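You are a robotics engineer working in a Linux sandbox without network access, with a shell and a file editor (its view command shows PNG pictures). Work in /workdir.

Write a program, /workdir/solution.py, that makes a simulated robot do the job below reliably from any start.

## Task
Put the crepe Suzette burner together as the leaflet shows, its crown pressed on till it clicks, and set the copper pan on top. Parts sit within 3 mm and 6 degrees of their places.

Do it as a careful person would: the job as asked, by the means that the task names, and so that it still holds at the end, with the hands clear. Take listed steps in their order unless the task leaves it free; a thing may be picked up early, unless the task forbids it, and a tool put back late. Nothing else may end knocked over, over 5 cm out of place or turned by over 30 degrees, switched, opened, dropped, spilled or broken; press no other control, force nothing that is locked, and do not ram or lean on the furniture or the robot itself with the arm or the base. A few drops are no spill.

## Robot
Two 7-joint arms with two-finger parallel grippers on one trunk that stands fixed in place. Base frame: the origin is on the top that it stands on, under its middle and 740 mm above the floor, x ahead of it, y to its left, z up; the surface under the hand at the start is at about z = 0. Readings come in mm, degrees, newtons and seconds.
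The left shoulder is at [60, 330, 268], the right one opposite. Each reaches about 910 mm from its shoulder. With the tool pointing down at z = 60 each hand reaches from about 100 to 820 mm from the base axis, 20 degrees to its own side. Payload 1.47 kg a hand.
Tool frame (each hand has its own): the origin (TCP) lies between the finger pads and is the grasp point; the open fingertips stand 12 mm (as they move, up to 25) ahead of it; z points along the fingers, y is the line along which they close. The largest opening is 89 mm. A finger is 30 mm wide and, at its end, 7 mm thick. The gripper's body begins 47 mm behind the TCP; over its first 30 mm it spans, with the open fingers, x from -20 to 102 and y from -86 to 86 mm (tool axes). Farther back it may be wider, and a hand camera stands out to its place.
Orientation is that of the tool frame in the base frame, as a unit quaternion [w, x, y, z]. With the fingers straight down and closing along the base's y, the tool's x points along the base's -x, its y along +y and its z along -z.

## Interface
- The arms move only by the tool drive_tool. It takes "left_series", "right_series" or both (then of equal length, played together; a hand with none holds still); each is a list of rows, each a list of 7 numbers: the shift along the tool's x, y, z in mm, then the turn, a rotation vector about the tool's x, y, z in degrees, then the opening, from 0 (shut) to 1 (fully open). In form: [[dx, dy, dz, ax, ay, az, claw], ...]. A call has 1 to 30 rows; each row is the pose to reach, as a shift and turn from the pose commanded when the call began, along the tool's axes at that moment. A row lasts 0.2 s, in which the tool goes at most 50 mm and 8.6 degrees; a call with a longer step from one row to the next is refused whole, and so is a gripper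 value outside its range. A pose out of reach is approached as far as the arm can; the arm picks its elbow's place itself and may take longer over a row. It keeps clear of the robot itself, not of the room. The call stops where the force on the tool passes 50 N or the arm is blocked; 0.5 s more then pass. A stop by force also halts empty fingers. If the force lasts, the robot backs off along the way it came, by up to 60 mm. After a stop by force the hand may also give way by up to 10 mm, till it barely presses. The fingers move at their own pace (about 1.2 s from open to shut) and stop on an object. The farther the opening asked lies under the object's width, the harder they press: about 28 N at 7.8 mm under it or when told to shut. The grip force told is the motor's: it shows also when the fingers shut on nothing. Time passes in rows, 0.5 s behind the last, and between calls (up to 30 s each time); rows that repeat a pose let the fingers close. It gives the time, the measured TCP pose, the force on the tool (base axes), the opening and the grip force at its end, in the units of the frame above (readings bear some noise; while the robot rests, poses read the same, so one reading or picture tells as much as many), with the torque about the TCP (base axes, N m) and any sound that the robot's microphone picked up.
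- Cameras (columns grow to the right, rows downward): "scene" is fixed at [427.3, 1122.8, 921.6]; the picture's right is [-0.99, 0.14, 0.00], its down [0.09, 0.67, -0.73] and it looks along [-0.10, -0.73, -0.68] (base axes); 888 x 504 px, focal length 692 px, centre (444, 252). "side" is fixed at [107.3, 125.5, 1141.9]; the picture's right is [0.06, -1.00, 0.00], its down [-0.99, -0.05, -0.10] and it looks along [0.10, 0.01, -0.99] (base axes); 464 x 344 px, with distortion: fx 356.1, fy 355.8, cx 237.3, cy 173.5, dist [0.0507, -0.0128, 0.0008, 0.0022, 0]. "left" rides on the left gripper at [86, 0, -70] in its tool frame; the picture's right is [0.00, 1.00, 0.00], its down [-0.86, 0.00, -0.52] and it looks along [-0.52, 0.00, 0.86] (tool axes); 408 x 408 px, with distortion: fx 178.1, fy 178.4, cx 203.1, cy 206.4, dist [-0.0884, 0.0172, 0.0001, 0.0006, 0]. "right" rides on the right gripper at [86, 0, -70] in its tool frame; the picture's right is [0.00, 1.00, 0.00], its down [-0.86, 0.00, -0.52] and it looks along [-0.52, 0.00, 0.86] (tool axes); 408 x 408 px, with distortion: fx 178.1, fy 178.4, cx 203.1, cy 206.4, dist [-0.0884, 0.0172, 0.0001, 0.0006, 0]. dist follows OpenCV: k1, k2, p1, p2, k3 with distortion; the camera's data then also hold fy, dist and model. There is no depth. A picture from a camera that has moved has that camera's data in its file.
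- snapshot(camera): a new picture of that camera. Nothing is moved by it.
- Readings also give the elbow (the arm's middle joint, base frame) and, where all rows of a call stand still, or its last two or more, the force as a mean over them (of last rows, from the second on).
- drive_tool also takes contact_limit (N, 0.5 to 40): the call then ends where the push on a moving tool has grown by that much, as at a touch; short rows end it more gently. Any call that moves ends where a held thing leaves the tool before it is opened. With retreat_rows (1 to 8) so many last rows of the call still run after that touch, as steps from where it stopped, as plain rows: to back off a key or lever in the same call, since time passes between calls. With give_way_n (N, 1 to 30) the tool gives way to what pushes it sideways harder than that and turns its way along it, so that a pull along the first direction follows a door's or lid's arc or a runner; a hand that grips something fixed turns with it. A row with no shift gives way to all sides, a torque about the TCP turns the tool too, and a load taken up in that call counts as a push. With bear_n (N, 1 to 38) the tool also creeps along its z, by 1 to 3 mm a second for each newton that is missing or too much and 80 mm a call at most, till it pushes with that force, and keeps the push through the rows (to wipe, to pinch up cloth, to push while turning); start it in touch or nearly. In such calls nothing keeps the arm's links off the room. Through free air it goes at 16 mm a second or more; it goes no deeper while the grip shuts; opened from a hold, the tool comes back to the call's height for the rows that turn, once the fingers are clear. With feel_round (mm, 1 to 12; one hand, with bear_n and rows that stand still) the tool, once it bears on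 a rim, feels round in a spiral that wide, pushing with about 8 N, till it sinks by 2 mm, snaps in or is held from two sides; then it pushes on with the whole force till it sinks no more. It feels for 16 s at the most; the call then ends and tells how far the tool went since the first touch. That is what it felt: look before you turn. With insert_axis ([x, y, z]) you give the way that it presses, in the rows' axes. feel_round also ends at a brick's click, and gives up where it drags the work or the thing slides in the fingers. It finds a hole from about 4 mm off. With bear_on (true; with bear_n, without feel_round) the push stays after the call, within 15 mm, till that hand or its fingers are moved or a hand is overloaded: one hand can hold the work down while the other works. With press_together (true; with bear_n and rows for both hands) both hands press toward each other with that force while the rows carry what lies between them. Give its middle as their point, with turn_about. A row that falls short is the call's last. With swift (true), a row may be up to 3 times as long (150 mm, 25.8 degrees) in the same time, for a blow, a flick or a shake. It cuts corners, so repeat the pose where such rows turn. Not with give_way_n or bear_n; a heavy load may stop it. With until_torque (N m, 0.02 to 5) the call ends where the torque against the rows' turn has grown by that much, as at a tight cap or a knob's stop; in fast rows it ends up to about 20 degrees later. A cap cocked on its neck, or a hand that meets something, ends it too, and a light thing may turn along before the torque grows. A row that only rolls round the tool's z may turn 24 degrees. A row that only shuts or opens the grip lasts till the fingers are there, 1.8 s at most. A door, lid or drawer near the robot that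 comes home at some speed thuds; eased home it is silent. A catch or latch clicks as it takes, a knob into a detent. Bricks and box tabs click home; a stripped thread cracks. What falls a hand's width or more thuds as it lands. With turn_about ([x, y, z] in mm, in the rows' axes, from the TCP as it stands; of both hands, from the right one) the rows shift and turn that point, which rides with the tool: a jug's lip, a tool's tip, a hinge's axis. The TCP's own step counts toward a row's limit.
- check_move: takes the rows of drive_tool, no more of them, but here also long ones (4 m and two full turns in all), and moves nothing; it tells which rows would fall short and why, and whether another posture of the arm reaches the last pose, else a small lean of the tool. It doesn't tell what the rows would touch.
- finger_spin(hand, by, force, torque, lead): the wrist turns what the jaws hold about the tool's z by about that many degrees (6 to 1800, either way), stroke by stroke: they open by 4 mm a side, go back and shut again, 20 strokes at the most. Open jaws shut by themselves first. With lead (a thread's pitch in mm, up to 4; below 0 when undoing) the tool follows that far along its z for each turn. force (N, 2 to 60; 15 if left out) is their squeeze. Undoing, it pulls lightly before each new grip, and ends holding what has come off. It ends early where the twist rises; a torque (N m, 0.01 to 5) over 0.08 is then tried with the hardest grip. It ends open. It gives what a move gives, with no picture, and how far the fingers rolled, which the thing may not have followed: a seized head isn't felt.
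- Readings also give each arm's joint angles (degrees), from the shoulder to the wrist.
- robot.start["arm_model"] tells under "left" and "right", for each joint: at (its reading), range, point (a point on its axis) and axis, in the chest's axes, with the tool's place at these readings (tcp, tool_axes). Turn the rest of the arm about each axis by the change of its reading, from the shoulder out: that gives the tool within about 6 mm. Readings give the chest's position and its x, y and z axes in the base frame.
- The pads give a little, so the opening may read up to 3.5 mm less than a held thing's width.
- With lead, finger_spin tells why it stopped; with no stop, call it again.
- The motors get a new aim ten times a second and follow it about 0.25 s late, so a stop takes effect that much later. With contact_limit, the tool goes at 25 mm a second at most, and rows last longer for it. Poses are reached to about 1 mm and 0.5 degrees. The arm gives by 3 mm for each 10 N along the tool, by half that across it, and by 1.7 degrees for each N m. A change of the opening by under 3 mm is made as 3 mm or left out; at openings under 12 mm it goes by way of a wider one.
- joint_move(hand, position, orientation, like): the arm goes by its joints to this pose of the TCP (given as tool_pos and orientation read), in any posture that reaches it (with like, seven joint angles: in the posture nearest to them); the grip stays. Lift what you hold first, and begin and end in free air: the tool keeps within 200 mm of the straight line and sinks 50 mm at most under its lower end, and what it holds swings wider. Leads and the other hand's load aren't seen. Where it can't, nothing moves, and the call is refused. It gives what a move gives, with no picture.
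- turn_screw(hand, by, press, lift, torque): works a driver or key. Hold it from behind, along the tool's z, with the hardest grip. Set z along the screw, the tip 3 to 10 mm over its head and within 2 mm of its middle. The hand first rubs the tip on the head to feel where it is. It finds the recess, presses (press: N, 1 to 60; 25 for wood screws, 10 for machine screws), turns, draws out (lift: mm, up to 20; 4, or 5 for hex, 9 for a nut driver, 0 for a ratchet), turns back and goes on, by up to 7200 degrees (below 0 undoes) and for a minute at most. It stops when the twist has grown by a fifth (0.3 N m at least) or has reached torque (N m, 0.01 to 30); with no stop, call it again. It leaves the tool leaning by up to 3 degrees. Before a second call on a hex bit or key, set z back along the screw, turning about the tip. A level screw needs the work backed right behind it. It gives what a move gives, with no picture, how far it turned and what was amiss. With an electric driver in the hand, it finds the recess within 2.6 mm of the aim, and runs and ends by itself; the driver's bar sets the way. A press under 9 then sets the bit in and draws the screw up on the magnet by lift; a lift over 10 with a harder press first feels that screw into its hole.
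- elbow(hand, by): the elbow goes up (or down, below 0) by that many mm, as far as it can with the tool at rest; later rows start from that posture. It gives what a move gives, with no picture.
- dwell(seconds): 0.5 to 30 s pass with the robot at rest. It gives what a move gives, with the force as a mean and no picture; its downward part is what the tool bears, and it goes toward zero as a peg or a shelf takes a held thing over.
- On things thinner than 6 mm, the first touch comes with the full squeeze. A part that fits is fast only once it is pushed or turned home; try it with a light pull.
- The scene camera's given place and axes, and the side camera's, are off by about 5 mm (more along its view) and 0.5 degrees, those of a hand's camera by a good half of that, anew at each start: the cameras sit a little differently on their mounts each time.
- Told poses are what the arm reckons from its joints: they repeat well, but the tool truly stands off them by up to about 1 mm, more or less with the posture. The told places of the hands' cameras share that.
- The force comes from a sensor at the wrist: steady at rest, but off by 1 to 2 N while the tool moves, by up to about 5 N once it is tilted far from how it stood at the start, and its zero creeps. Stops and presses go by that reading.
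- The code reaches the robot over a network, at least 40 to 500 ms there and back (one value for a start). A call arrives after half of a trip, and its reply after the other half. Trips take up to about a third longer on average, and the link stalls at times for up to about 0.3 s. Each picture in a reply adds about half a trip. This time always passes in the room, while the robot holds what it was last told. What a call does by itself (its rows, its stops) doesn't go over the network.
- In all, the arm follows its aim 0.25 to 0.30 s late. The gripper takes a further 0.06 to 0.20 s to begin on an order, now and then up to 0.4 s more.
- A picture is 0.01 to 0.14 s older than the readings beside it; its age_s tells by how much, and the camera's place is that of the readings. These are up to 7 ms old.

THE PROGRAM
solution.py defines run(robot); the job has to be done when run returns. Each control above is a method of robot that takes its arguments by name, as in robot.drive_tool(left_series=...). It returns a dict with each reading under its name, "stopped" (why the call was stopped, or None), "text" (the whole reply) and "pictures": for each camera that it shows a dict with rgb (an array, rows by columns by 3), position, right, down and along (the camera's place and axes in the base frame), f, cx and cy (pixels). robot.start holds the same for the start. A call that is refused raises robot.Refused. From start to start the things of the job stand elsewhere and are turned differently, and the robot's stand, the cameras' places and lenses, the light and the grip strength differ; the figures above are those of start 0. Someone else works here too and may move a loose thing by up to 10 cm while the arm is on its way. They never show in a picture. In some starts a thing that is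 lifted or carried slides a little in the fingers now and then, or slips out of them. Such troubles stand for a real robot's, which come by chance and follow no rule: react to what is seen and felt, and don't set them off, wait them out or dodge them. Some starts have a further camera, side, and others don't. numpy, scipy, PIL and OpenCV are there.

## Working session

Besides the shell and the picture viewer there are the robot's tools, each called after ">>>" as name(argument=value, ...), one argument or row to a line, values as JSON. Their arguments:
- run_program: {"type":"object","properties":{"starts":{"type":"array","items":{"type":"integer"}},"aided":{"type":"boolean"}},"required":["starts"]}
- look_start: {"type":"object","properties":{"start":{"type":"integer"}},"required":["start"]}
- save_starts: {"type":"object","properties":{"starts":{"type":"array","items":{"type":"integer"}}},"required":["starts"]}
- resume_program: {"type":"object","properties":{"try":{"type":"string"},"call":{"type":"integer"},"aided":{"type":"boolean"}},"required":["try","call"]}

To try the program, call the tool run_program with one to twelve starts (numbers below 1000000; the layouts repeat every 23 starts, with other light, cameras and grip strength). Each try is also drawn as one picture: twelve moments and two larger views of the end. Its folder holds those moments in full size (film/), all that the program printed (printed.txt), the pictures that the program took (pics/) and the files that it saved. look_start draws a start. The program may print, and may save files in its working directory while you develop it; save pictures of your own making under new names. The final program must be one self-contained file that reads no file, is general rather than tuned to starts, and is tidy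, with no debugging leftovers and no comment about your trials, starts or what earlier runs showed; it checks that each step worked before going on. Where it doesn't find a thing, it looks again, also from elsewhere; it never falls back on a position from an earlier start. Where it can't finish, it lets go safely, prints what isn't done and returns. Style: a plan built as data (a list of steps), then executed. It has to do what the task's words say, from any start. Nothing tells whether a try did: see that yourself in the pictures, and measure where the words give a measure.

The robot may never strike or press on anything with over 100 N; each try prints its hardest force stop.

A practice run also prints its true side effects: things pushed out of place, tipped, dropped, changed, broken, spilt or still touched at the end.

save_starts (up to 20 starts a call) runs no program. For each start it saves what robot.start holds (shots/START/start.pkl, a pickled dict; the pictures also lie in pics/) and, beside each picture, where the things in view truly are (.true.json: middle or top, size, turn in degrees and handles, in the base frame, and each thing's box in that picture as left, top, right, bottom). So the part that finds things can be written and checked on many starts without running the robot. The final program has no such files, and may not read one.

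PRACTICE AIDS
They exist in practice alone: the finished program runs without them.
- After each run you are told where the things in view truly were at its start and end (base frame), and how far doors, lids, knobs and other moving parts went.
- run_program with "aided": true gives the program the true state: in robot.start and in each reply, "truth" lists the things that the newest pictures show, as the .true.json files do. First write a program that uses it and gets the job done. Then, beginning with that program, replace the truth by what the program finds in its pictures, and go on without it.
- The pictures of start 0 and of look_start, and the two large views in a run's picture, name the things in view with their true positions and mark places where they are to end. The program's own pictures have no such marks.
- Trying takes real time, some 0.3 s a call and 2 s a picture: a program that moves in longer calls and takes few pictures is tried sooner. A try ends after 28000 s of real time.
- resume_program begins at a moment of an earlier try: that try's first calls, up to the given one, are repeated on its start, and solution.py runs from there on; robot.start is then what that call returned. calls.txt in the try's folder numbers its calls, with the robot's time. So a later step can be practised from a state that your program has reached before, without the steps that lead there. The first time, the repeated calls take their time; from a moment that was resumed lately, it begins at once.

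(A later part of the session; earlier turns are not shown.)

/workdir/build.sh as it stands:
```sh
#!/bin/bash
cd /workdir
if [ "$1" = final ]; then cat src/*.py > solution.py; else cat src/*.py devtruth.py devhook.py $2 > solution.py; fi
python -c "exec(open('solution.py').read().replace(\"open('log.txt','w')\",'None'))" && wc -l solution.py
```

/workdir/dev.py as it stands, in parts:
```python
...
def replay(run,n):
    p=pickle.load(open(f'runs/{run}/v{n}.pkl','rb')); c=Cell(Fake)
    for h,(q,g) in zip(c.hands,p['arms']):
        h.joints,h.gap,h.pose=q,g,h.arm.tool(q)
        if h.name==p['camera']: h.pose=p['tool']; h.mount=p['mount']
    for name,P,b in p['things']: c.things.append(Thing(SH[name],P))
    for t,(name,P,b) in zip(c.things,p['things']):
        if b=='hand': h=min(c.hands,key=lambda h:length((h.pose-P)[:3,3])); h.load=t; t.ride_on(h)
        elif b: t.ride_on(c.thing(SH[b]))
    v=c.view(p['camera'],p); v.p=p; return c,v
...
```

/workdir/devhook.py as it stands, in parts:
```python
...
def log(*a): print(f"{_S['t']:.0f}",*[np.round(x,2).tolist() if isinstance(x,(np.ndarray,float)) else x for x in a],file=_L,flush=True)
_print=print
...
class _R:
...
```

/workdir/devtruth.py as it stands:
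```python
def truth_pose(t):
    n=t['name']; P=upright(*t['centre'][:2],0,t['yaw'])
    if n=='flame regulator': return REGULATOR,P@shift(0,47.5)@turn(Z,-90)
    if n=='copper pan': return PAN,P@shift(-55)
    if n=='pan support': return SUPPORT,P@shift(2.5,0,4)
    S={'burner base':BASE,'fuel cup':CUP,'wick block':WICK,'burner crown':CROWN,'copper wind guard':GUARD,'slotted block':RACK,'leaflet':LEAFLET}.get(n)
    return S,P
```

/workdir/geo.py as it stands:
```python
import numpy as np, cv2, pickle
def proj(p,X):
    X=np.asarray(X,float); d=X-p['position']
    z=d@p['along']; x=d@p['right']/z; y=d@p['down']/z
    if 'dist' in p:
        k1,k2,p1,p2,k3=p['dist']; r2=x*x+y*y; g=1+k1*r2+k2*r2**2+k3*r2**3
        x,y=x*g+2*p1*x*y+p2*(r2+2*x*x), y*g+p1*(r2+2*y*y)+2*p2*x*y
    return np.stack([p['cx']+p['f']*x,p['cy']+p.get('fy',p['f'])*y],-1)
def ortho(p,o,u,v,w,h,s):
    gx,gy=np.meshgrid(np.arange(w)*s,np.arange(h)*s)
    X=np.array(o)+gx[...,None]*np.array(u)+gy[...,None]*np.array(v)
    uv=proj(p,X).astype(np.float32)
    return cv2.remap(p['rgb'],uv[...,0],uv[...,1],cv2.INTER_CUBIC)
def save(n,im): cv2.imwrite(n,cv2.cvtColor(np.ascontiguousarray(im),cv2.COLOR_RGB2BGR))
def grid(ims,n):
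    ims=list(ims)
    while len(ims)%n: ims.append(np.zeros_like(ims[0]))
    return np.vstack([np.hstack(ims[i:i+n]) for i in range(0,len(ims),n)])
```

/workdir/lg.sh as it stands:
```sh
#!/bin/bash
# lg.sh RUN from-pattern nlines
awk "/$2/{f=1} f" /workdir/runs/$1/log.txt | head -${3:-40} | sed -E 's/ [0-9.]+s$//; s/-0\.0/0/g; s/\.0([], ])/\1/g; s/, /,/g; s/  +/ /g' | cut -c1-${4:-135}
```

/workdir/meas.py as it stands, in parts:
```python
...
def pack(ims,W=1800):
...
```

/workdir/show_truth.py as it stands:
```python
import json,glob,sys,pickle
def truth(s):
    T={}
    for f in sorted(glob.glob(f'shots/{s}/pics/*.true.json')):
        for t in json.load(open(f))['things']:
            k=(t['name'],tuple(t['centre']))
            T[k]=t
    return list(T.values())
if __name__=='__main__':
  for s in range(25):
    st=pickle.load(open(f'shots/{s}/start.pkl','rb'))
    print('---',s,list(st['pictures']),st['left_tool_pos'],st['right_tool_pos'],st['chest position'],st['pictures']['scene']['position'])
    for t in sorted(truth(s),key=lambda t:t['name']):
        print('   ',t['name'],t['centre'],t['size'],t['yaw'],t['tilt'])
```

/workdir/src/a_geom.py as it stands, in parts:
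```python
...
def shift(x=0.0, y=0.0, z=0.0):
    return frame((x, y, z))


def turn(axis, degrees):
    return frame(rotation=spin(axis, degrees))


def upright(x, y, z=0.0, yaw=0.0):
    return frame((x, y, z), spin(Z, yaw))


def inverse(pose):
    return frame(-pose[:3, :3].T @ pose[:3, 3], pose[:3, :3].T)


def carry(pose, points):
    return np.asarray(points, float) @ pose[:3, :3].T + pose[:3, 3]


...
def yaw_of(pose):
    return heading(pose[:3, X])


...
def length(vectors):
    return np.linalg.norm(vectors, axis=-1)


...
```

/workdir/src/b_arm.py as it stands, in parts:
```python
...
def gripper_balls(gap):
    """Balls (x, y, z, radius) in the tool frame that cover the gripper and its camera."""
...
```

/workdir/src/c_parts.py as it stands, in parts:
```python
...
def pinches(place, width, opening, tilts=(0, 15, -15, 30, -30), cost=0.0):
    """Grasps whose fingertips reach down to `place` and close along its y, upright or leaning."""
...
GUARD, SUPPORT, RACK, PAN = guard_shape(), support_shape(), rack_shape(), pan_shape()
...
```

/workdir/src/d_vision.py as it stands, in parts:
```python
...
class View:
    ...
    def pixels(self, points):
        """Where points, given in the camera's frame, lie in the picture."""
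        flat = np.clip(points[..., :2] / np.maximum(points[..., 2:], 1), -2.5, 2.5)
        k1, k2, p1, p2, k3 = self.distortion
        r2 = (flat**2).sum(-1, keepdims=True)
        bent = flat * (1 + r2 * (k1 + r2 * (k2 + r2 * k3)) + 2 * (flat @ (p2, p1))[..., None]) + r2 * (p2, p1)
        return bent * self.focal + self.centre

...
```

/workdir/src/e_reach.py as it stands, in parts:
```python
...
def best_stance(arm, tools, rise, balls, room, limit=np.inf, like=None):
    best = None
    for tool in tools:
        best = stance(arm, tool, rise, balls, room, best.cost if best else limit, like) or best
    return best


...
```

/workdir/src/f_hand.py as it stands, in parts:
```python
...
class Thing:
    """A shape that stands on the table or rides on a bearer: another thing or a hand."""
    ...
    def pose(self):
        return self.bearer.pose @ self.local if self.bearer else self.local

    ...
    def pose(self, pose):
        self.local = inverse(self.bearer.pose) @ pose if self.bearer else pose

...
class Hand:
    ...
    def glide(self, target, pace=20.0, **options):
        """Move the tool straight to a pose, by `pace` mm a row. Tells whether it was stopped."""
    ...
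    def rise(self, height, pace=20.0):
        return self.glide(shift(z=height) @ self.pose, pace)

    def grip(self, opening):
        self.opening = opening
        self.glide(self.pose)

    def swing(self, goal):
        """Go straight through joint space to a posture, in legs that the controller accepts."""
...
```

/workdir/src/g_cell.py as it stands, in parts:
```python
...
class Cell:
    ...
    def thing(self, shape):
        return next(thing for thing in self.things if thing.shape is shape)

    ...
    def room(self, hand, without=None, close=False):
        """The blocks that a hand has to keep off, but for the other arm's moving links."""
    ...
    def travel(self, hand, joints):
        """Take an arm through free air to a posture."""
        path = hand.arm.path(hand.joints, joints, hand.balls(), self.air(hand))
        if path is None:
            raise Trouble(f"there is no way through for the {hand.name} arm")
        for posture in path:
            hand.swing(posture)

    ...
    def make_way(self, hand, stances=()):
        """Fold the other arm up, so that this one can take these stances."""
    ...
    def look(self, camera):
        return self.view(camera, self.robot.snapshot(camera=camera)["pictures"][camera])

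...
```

View /workdir/v/a.png

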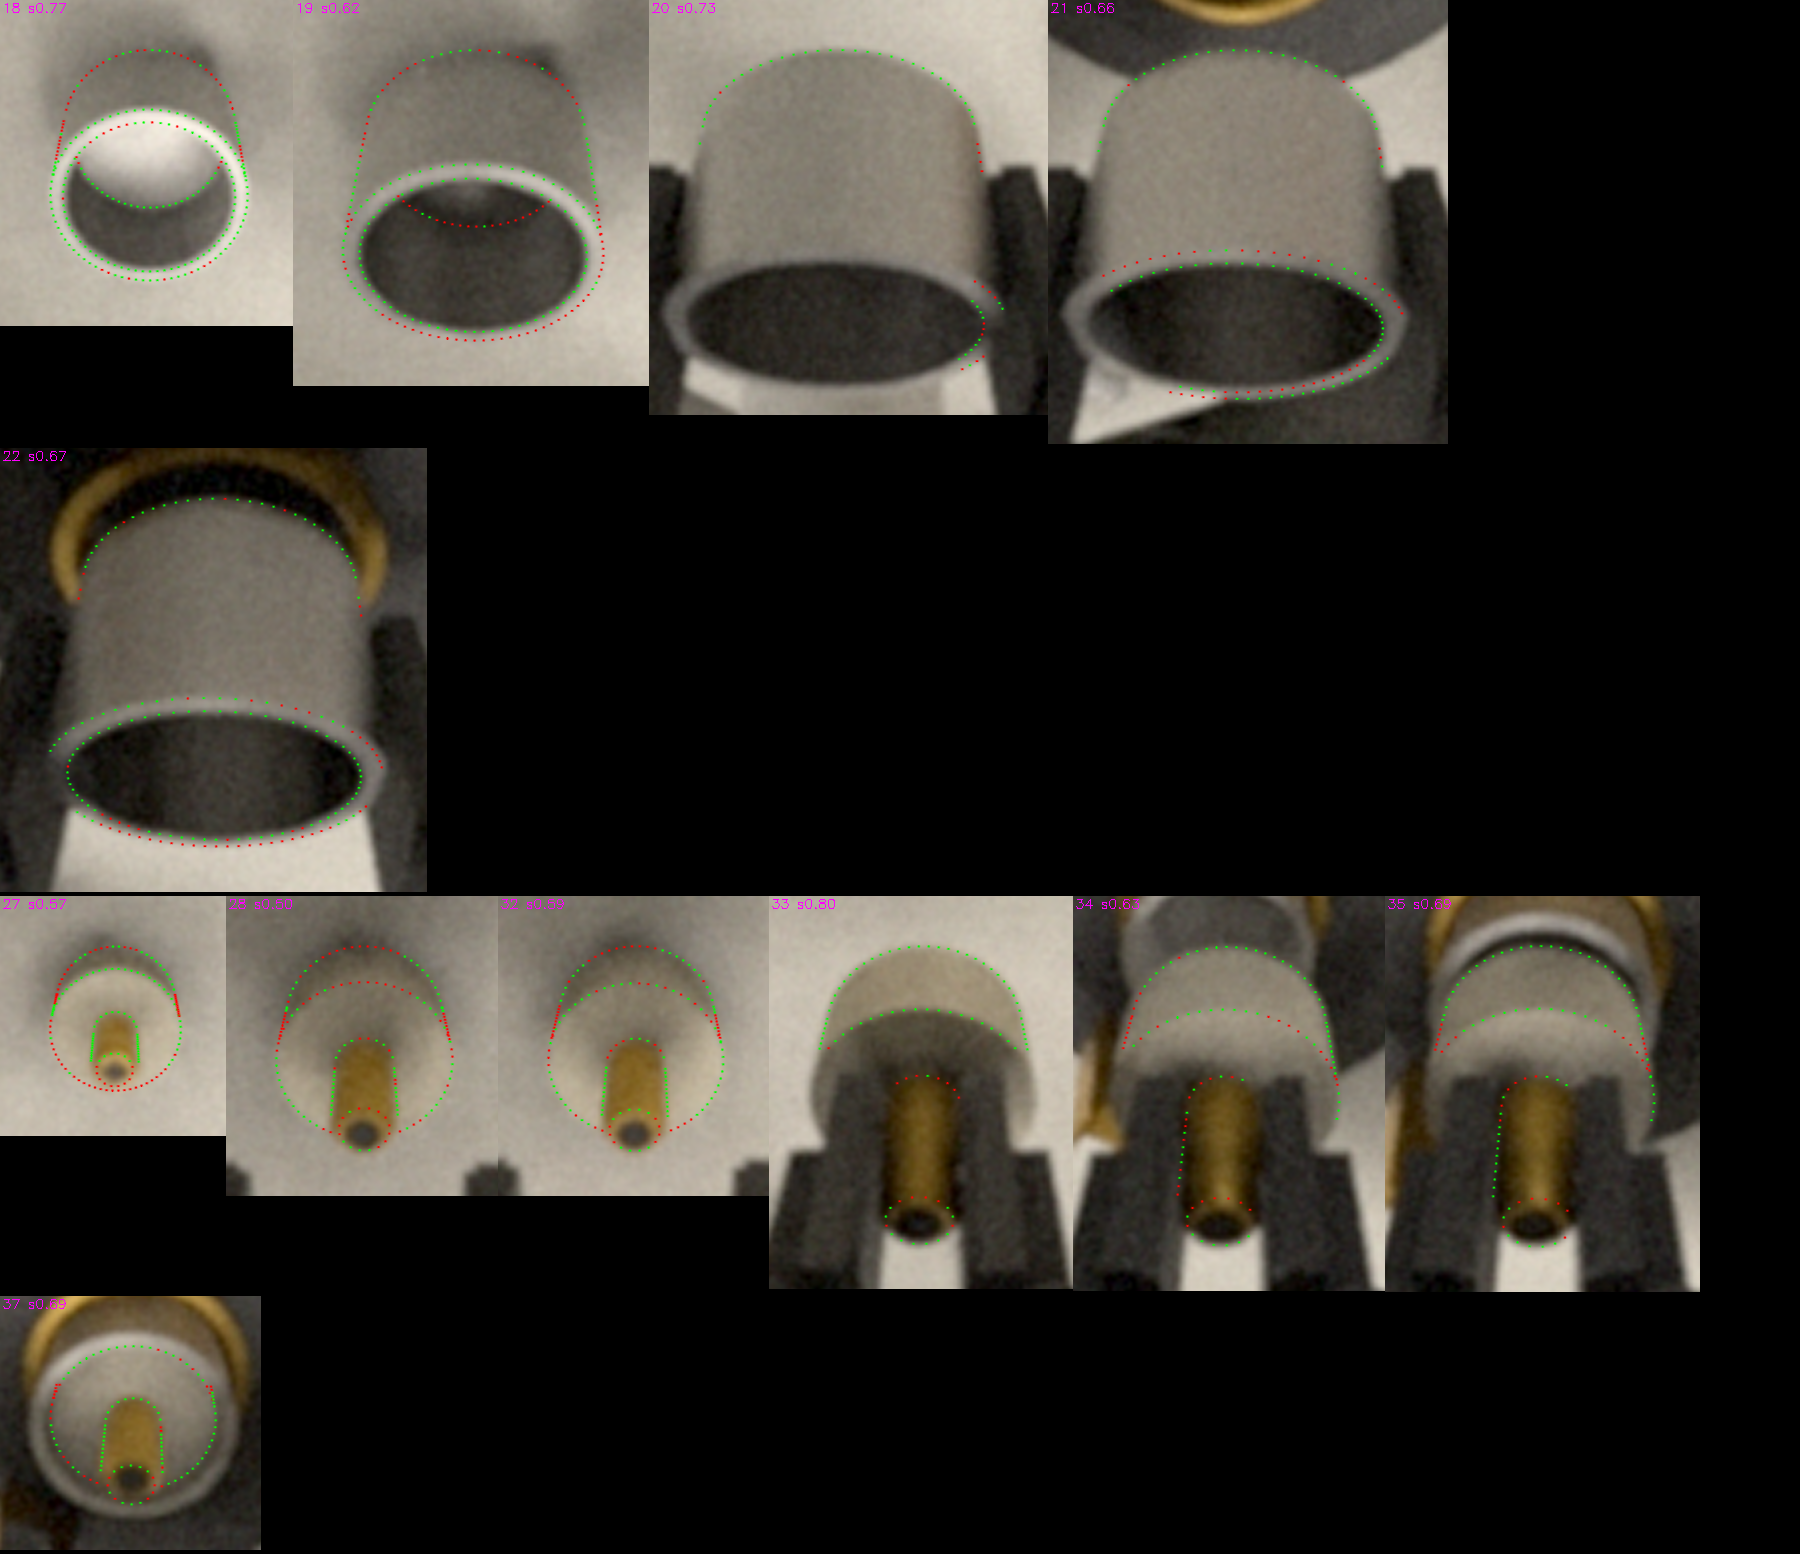

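```bash
cd /workdir && sed -i 's/h.joints,h.gap,h.pose=q,g/h.joints,h.gap,h.reading=q,g/; s/h.pose=p\[.tool.\]; h.mount/h.reading=p["tool"]; h.mount/' dev.py && python - <<'E'
from dev import *
ims=[]
for run,n in (('014_start3',89),('014_start3',91),('014_start3',83),('014_start3',84)):
    c,v=replay(run,n); ts=[t for t in c.things if t.shape is SUPPORT]
    t=min(ts,key=lambda t:length((t.pose-v.pose)[:3,3]))
    uv=v.pixels(carry(inverse(v.pose)@t.pose,[[0,0,20]]))[0].astype(int); r=50
    im=v.rgb[max(uv[1]-r,0):uv[1]+r,max(uv[0]-r,0):uv[0]+r]; im=cv2.resize((255*np.clip(im/160.,0,1)**.6).astype(np.uint8),None,fx=3.5,fy=3.5,interpolation=cv2.INTER_CUBIC); ims.append(im)
for run,n in (('014_start0',97),('014_start0',98),('014_start14',108),('014_start3',85)):
    c,v=replay(run,n); t=c.thing(GUARD)
    uv=v.pixels(carry(inverse(v.pose)@t.pose,[[0,0,80]]))[0].astype(int); r=85
    im=v.rgb[max(uv[1]-r,0):uv[1]+r,max(uv[0]-r,0):uv[0]+r]; im=cv2.resize((255*np.clip(im/160.,0,1)**.6).astype(np.uint8),None,fx=2,fy=2,interpolation=cv2.INTER_CUBIC); ims.append(im)
save('v/a.png',pack(ims,1420))
E
```

```text
(no output)
```

View /workdir/v/a.png

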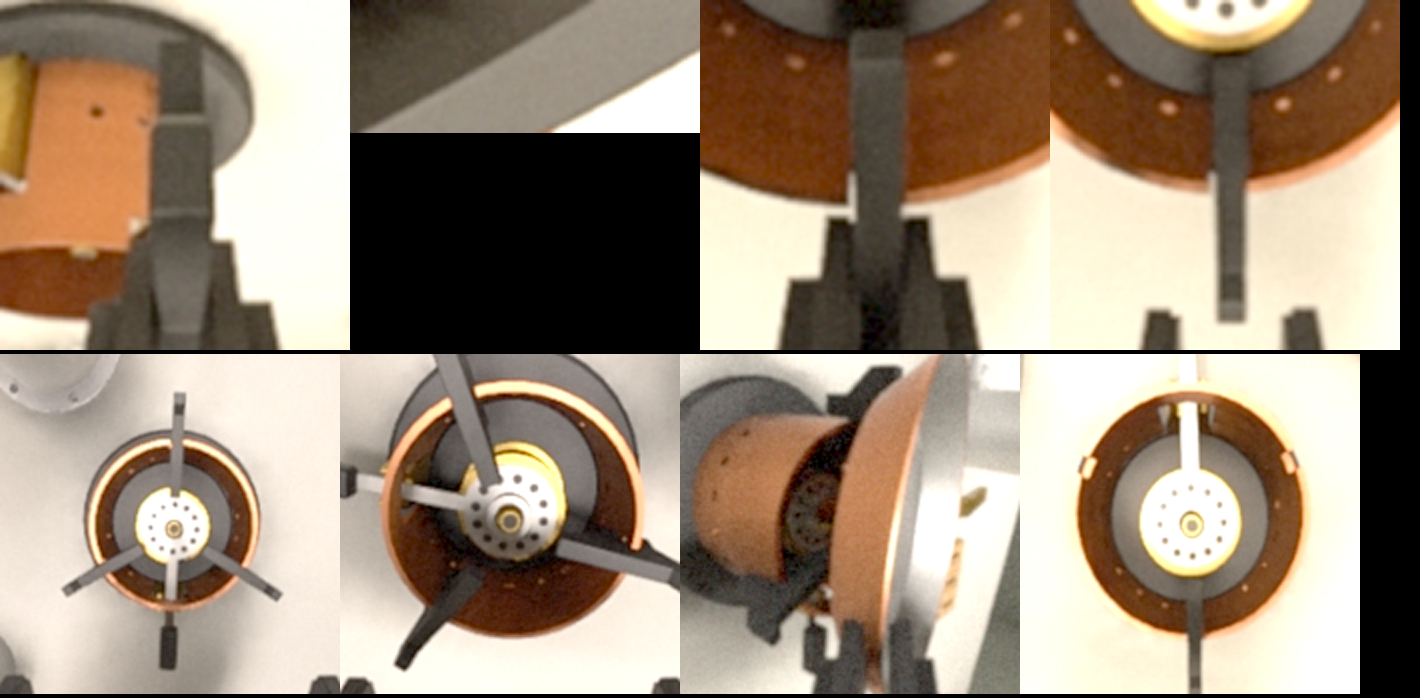

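```bash
cd /workdir
cat > e2.py <<'E'

def run(robot):
    robot=_R(robot); cell=Cell(robot); h=cell.hands[1]
    def tr():
        t=[t for t in robot.snapshot(camera='right')['truth'] if t['name']=='copper pan'][0]; return t,truth_pose(t)[1]
    for t in robot.start['truth']:
        S,P=truth_pose(t)
        if S: cell.things.append(Thing(S,P))
    pan=cell.thing(PAN); cell.make_way(h)
    def rim(angle,deep):
        on=shift(78.6,0,12.9)@turn(Y,39.8)@shift(z=-deep)
        return [g for way in(90,-90) for a in {angle,-angle} for g in pinches(turn(Z,a)@on@turn(Z,way),3,16,[0])]
    V=[('rim20',rim(20,0),0),('rim20d6',rim(20,6),6),('rim180d6',rim(180,6),6),('rim60d6',rim(60,6),6),('root',[g for y in(0,180) for g in pinches(upright(108,0,10,y),15,35,[0])],0)]
    for name,G,deep in V:
        S=best_stance(h.arm,[pan.pose@g.tool for g in G],110,gripper_balls(16),cell.room(h,pan))
        if not S: _print(name,'no stance'); continue
        h.grip(G[0].opening); cell.travel(h,S.joints); T=S.tool
        if name!='root':
            h.glide(T@shift(z=-32-deep),contact_limit=8); h.glide(T@shift(z=-deep),contact_limit=8)
            if deep: h.grip(9); h.glide(T,contact_limit=5)
        else: h.glide(T,contact_limit=8)
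        o=[name,'short',(inverse(T)@h.pose)[:3,3].round(1)]; h.grip(0); o+=['gap',h.gap]; cell.look('right'); T=h.pose
        h.rise(110,12); t,P=tr(); o+=['| up',h.gap,t['tilt']]; cell.look('right'); q=h.joints.copy()
        r=robot.dwell(seconds=5); t,P=tr(); o+=['| 5s',r['right_finger_gap'],t['tilt'],r['right_force'],r['right_torque']]
        h.swing(q+(12,-15,0,0,0,15,40)); h.swing(q); t,P=tr(); o+=['| carried',h.gap,t['tilt']]
        h.glide(shift(z=-3)@T,pace=10,contact_limit=8); t,P=tr(); o+=['| down',h.gap,t['tilt'],(P-pan.pose)[:2,3].round(),round(yaw_of(P)-yaw_of(pan.pose))]
        h.grip(G[0].opening if name=='root' else 10); h.glide(h.pose@shift(z=-40)); h.rise(90); t,pan.pose=tr(); _print(*o)
E
./build.sh dev e2.py
```

```text
1663 solution.py
```

>>> run_program(
  starts=[14],
  aided=true,
)

```text
start 14: the program crashed; ended at 25 s after 11 calls; force stops 0; side effects: suzette pan is still touched; picture: runs/015_start14/film.png
truly, at the start (base frame, mm): burner base middle [166.0, 57.0, 36.0], turned 95.0 degrees; fuel cup middle [184.0, 534.0, 18.0], turned -131.0 degrees; wick block middle [441.0, 298.0, 27.0], turned 12.0 degrees; flame regulator middle [286.0, 284.0, 8.0], turned 113.0 degrees; copper wind guard middle [184.0, -175.0, 42.0], turned -146.0 degrees; pan support middle [238.0, 415.0, 29.0], turned -79.0 degrees; pan support middle [282.0, 423.0, 29.0], turned -79.0 degrees; pan support middle [326.0, 432.0, 29.0], turned -79.0 degrees; copper pan middle [415.0, -330.0, 22.0], turned -89.0 degrees; burner crown middle [411.0, 179.0, 7.0], turned 117.0 degrees; leaflet middle [621.0, 115.0, 133.0], turned -88.0 degrees; slotted block middle [282.0, 421.0, 8.0], turned -79.0 degrees; can of fruit middle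 [657.0, -420.0, 58.0], turned -96.0 degrees
truly, at the end (base frame, mm): burner base middle [166.0, 57.0, 36.0], turned 95.0 degrees; fuel cup middle [184.0, 534.0, 18.0], turned -131.0 degrees; wick block middle [441.0, 298.0, 27.0], turned 12.0 degrees; flame regulator middle [286.0, 284.0, 8.0], turned 113.0 degrees; copper wind guard middle [184.0, -175.0, 42.0], turned -146.0 degrees; pan support middle [238.0, 415.0, 29.0], turned -79.0 degrees; pan support middle [282.0, 423.0, 29.0], turned -79.0 degrees; pan support middle [326.0, 432.0, 29.0], turned -79.0 degrees; copper pan middle [416.0, -332.0, 131.0], turned -89.0 degrees; burner crown middle [411.0, 179.0, 7.0], turned 117.0 degrees; can of fruit middle [657.0, -420.0, 58.0], turned -96.0 degrees; slotted block middle [282.0, 421.0, 8.0], turned -79.0 degrees
Traceback (most recent call last):
  File "solution.py", line 1660, in run
    r=robot.dwell(seconds=5); t,P=tr(); o+=['| 5s',r['right_finger_gap'],t['tilt'],r['right_force'],r['right_torque']]
  File "solution.py", line 1630, in f
    if n!='snapshot': log(n[:5],h[:1],np.round(r[h+'_tool_pos'],1),'F',np.round(r[h+'_force']),'gap',r[h+'_finger_gap'],*(['q',np.round(r[h+'_joint angles']).astype(int),'dq',abs(np.subtract(r[h+'_joint angles'],k['like'])).max()] if n=='joint_move' else []),'STOP '+r['stopped'][:60] if r['stopped'] else '','HEARD '+str(r['heard']) if r.get('heard') else '')
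                                               ~^^^^^^^^^^^^^^^
KeyError: '_tool_pos'
```

```bash
cd /workdir && ls && wc -l src/*.py && cat build.sh && cat devhook.py && cat e2.py
```

```text
HE.pkl
build.sh
dev.py
devfit.py
devhook.py
devlib.py
devtruth.py
e1.py
e2.py
ed.py
exp1.py
feas.py
fit1.py
fit2.py
fit3.py
geo.py
hough.py
kin.py
lay.py
lay2.py
lg.sh
m1.py
m2.py
meas.py
o0.txt
o1.txt
ovl.py
ovl2.py
pics
runs
shots
show.py
show_truth.py
solution.py
src
start0
sv.py
t1.py
t2.py
t3.py
t4.py
t5.py
t6.py
v
   87 src/a_geom.py
  212 src/b_arm.py
  293 src/c_parts.py
  303 src/d_vision.py
   51 src/e_reach.py
  116 src/f_hand.py
  225 src/g_cell.py
  280 src/h_plan.py
 1567 total
#!/bin/bash
cd /workdir
if [ "$1" = final ]; then cat src/*.py > solution.py; else cat src/*.py devtruth.py devhook.py $2 > solution.py; fi
python -c "exec(open('solution.py').read().replace(\"open('log.txt','w')\",'None'))" && wc -l solution.py

import pickle,time,traceback
np.set_printoptions(suppress=True,linewidth=200,precision=1)
_L=open('log.txt','w'); _S=dict(n=0,truth=[],t=0,cell=None,views={})
def log(*a): print(f"{_S['t']:.0f}",*[np.round(x,2).tolist() if isinstance(x,(np.ndarray,float)) else x for x in a],file=_L,flush=True)
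_print=print
def print(*a,**k):
    if 'file' not in k: log('PRINT',*a)
    _print(*a,**k)
def _true(shape,pose):
    c=[]
    for t in _S['truth']:
        try: S,P=truth_pose(t)
        except Exception: continue
        if S and S.name==shape.name: c.append((length(P[:2,3]-pose[:2,3]),P,t))
    if not c: return ''
    _,P,t=min(c,key=lambda k:k[0]); z=t['foot_top_z'][0]
    return f"err[{pose[0,3]-P[0,3]:.1f} {pose[1,3]-P[1,3]:.1f} z{pose[2,3]:.1f}/{z} y{float(wrap(yaw_of(pose)-yaw_of(P),shape.period)) if shape.period else 0:.1f} t{lean_of(pose):.1f}/{t['tilt']}]"
_fit=fit
def fit(shape,pose,views,spread,screens=(),pivot=None,hunt=True):
    t=time.time(); f=_fit(shape,pose,views,spread,screens,pivot,hunt)
    log(f"  fit {shape.name.split()[-1]} v{[getattr(v,'n','s') for v in views]} s{f.score:.2f} e{f.extent:.0f} d{to_twist(inverse(pose)@f.pose).round(1).tolist()}",_true(shape,f.pose),f'{time.time()-t:.1f}s')
    return f
_mounting=mounting
def mounting(*a):
    r=_mounting(*a); log('  mount',to_twist(r[0]),'score',r[2],_true(BASE,r[1])); return r
_cand=Chart.candidates
def _c(self,shape,allowed,count):
    r=_cand(self,shape,allowed,count); log(f'  cand {shape.name.split()[-1]} l{r[0][1]:.2f}',r[0][0][:2,3],_true(shape,r[0][0])); return r
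Chart.candidates=_c
_view=Cell.view
def _v(self,camera,picture):
    v=_view(self,camera,picture); _S['n']+=1; v.n=_S['n']
    h=[h for h in self.hands if h.name==camera]
    pickle.dump(dict(picture,camera=camera,tool=v.tool,gap=h[0].gap if h else 89,mount=inverse(v.told)@v.pose,arms=[(k.joints,k.gap) for k in self.hands],truth=_S.get('last'),
        things=[(t.shape.name,t.pose,'hand' if isinstance(t.bearer,Hand) else t.bearer and t.bearer.shape.name) for t in self.things]),open(f'v{v.n}.pkl','wb'))
    return v
Cell.view=_v
_choose=Fitting.choose
def _ch(self,cell):
    c=_choose(self,cell); log('=====',self.title,c.hand.name,'cost',c.cost,'grasp',[id(g) for g in self.shape.grasps].index(id(c.grasp)),'tilt',180-lean_of(c.grasp.tool)); return c
Fitting.choose=_ch
class _R:
    def __init__(s,r): s.r=r; s.Refused=r.Refused; s.start=r.start; s.take(r.start)
    def take(s,r):
        _S['t']=r.get('time') or _S['t']
        if r.get('truth') and r.get('pictures'):
            _S['last']=r['truth']; names={t['name'] for t in r['truth']}
            _S['truth']=[t for t in _S['truth'] if t['name'] not in names]+list(r['truth'])
    def __getattr__(s,n):
        def f(**k):
            h=k.get('hand') or [q[:-7] for q in list(k)+['_series'] if q.endswith('_series')][0]
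            try: r=getattr(s.r,n)(**k)
            except s.Refused as e: log('REFUSED',n,h,np.round(k.get('like',[])),str(e)[:200]); raise
            s.take(r)
            if n!='snapshot': log(n[:5],h[:1],np.round(r[h+'_tool_pos'],1),'F',np.round(r[h+'_force']),'gap',r[h+'_finger_gap'],*(['q',np.round(r[h+'_joint angles']).astype(int),'dq',abs(np.subtract(r[h+'_joint angles'],k['like'])).max()] if n=='joint_move' else []),'STOP '+r['stopped'][:60] if r['stopped'] else '','HEARD '+str(r['heard']) if r.get('heard') else '')
            return r
        return f
_run=run
def run(robot):
    try: _run(_R(robot))
    except Exception: log(traceback.format_exc()); _print(traceback.format_exc()[-300:])

def run(robot):
    robot=_R(robot); cell=Cell(robot); h=cell.hands[1]
    def tr():
        t=[t for t in robot.snapshot(camera='right')['truth'] if t['name']=='copper pan'][0]; return t,truth_pose(t)[1]
    for t in robot.start['truth']:
        S,P=truth_pose(t)
        if S: cell.things.append(Thing(S,P))
    pan=cell.thing(PAN); cell.make_way(h)
    def rim(angle,deep):
        on=shift(78.6,0,12.9)@turn(Y,39.8)@shift(z=-deep)
        return [g for way in(90,-90) for a in {angle,-angle} for g in pinches(turn(Z,a)@on@turn(Z,way),3,16,[0])]
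    V=[('rim20',rim(20,0),0),('rim20d6',rim(20,6),6),('rim180d6',rim(180,6),6),('rim60d6',rim(60,6),6),('root',[g for y in(0,180) for g in pinches(upright(108,0,10,y),15,35,[0])],0)]
    for name,G,deep in V:
        S=best_stance(h.arm,[pan.pose@g.tool for g in G],110,gripper_balls(16),cell.room(h,pan))
        if not S: _print(name,'no stance'); continue
        h.grip(G[0].opening); cell.travel(h,S.joints); T=S.tool
        if name!='root':
            h.glide(T@shift(z=-32-deep),contact_limit=8); h.glide(T@shift(z=-deep),contact_limit=8)
            if deep: h.grip(9); h.glide(T,contact_limit=5)
        else: h.glide(T,contact_limit=8)
        o=[name,'short',(inverse(T)@h.pose)[:3,3].round(1)]; h.grip(0); o+=['gap',h.gap]; cell.look('right'); T=h.pose
        h.rise(110,12); t,P=tr(); o+=['| up',h.gap,t['tilt']]; cell.look('right'); q=h.joints.copy()
        r=robot.dwell(seconds=5); t,P=tr(); o+=['| 5s',r['right_finger_gap'],t['tilt'],r['right_force'],r['right_torque']]
        h.swing(q+(12,-15,0,0,0,15,40)); h.swing(q); t,P=tr(); o+=['| carried',h.gap,t['tilt']]
        h.glide(shift(z=-3)@T,pace=10,contact_limit=8); t,P=tr(); o+=['| down',h.gap,t['tilt'],(P-pan.pose)[:2,3].round(),round(yaw_of(P)-yaw_of(pan.pose))]
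        h.grip(G[0].opening if name=='root' else 10); h.glide(h.pose@shift(z=-40)); h.rise(90); t,pan.pose=tr(); _print(*o)
```

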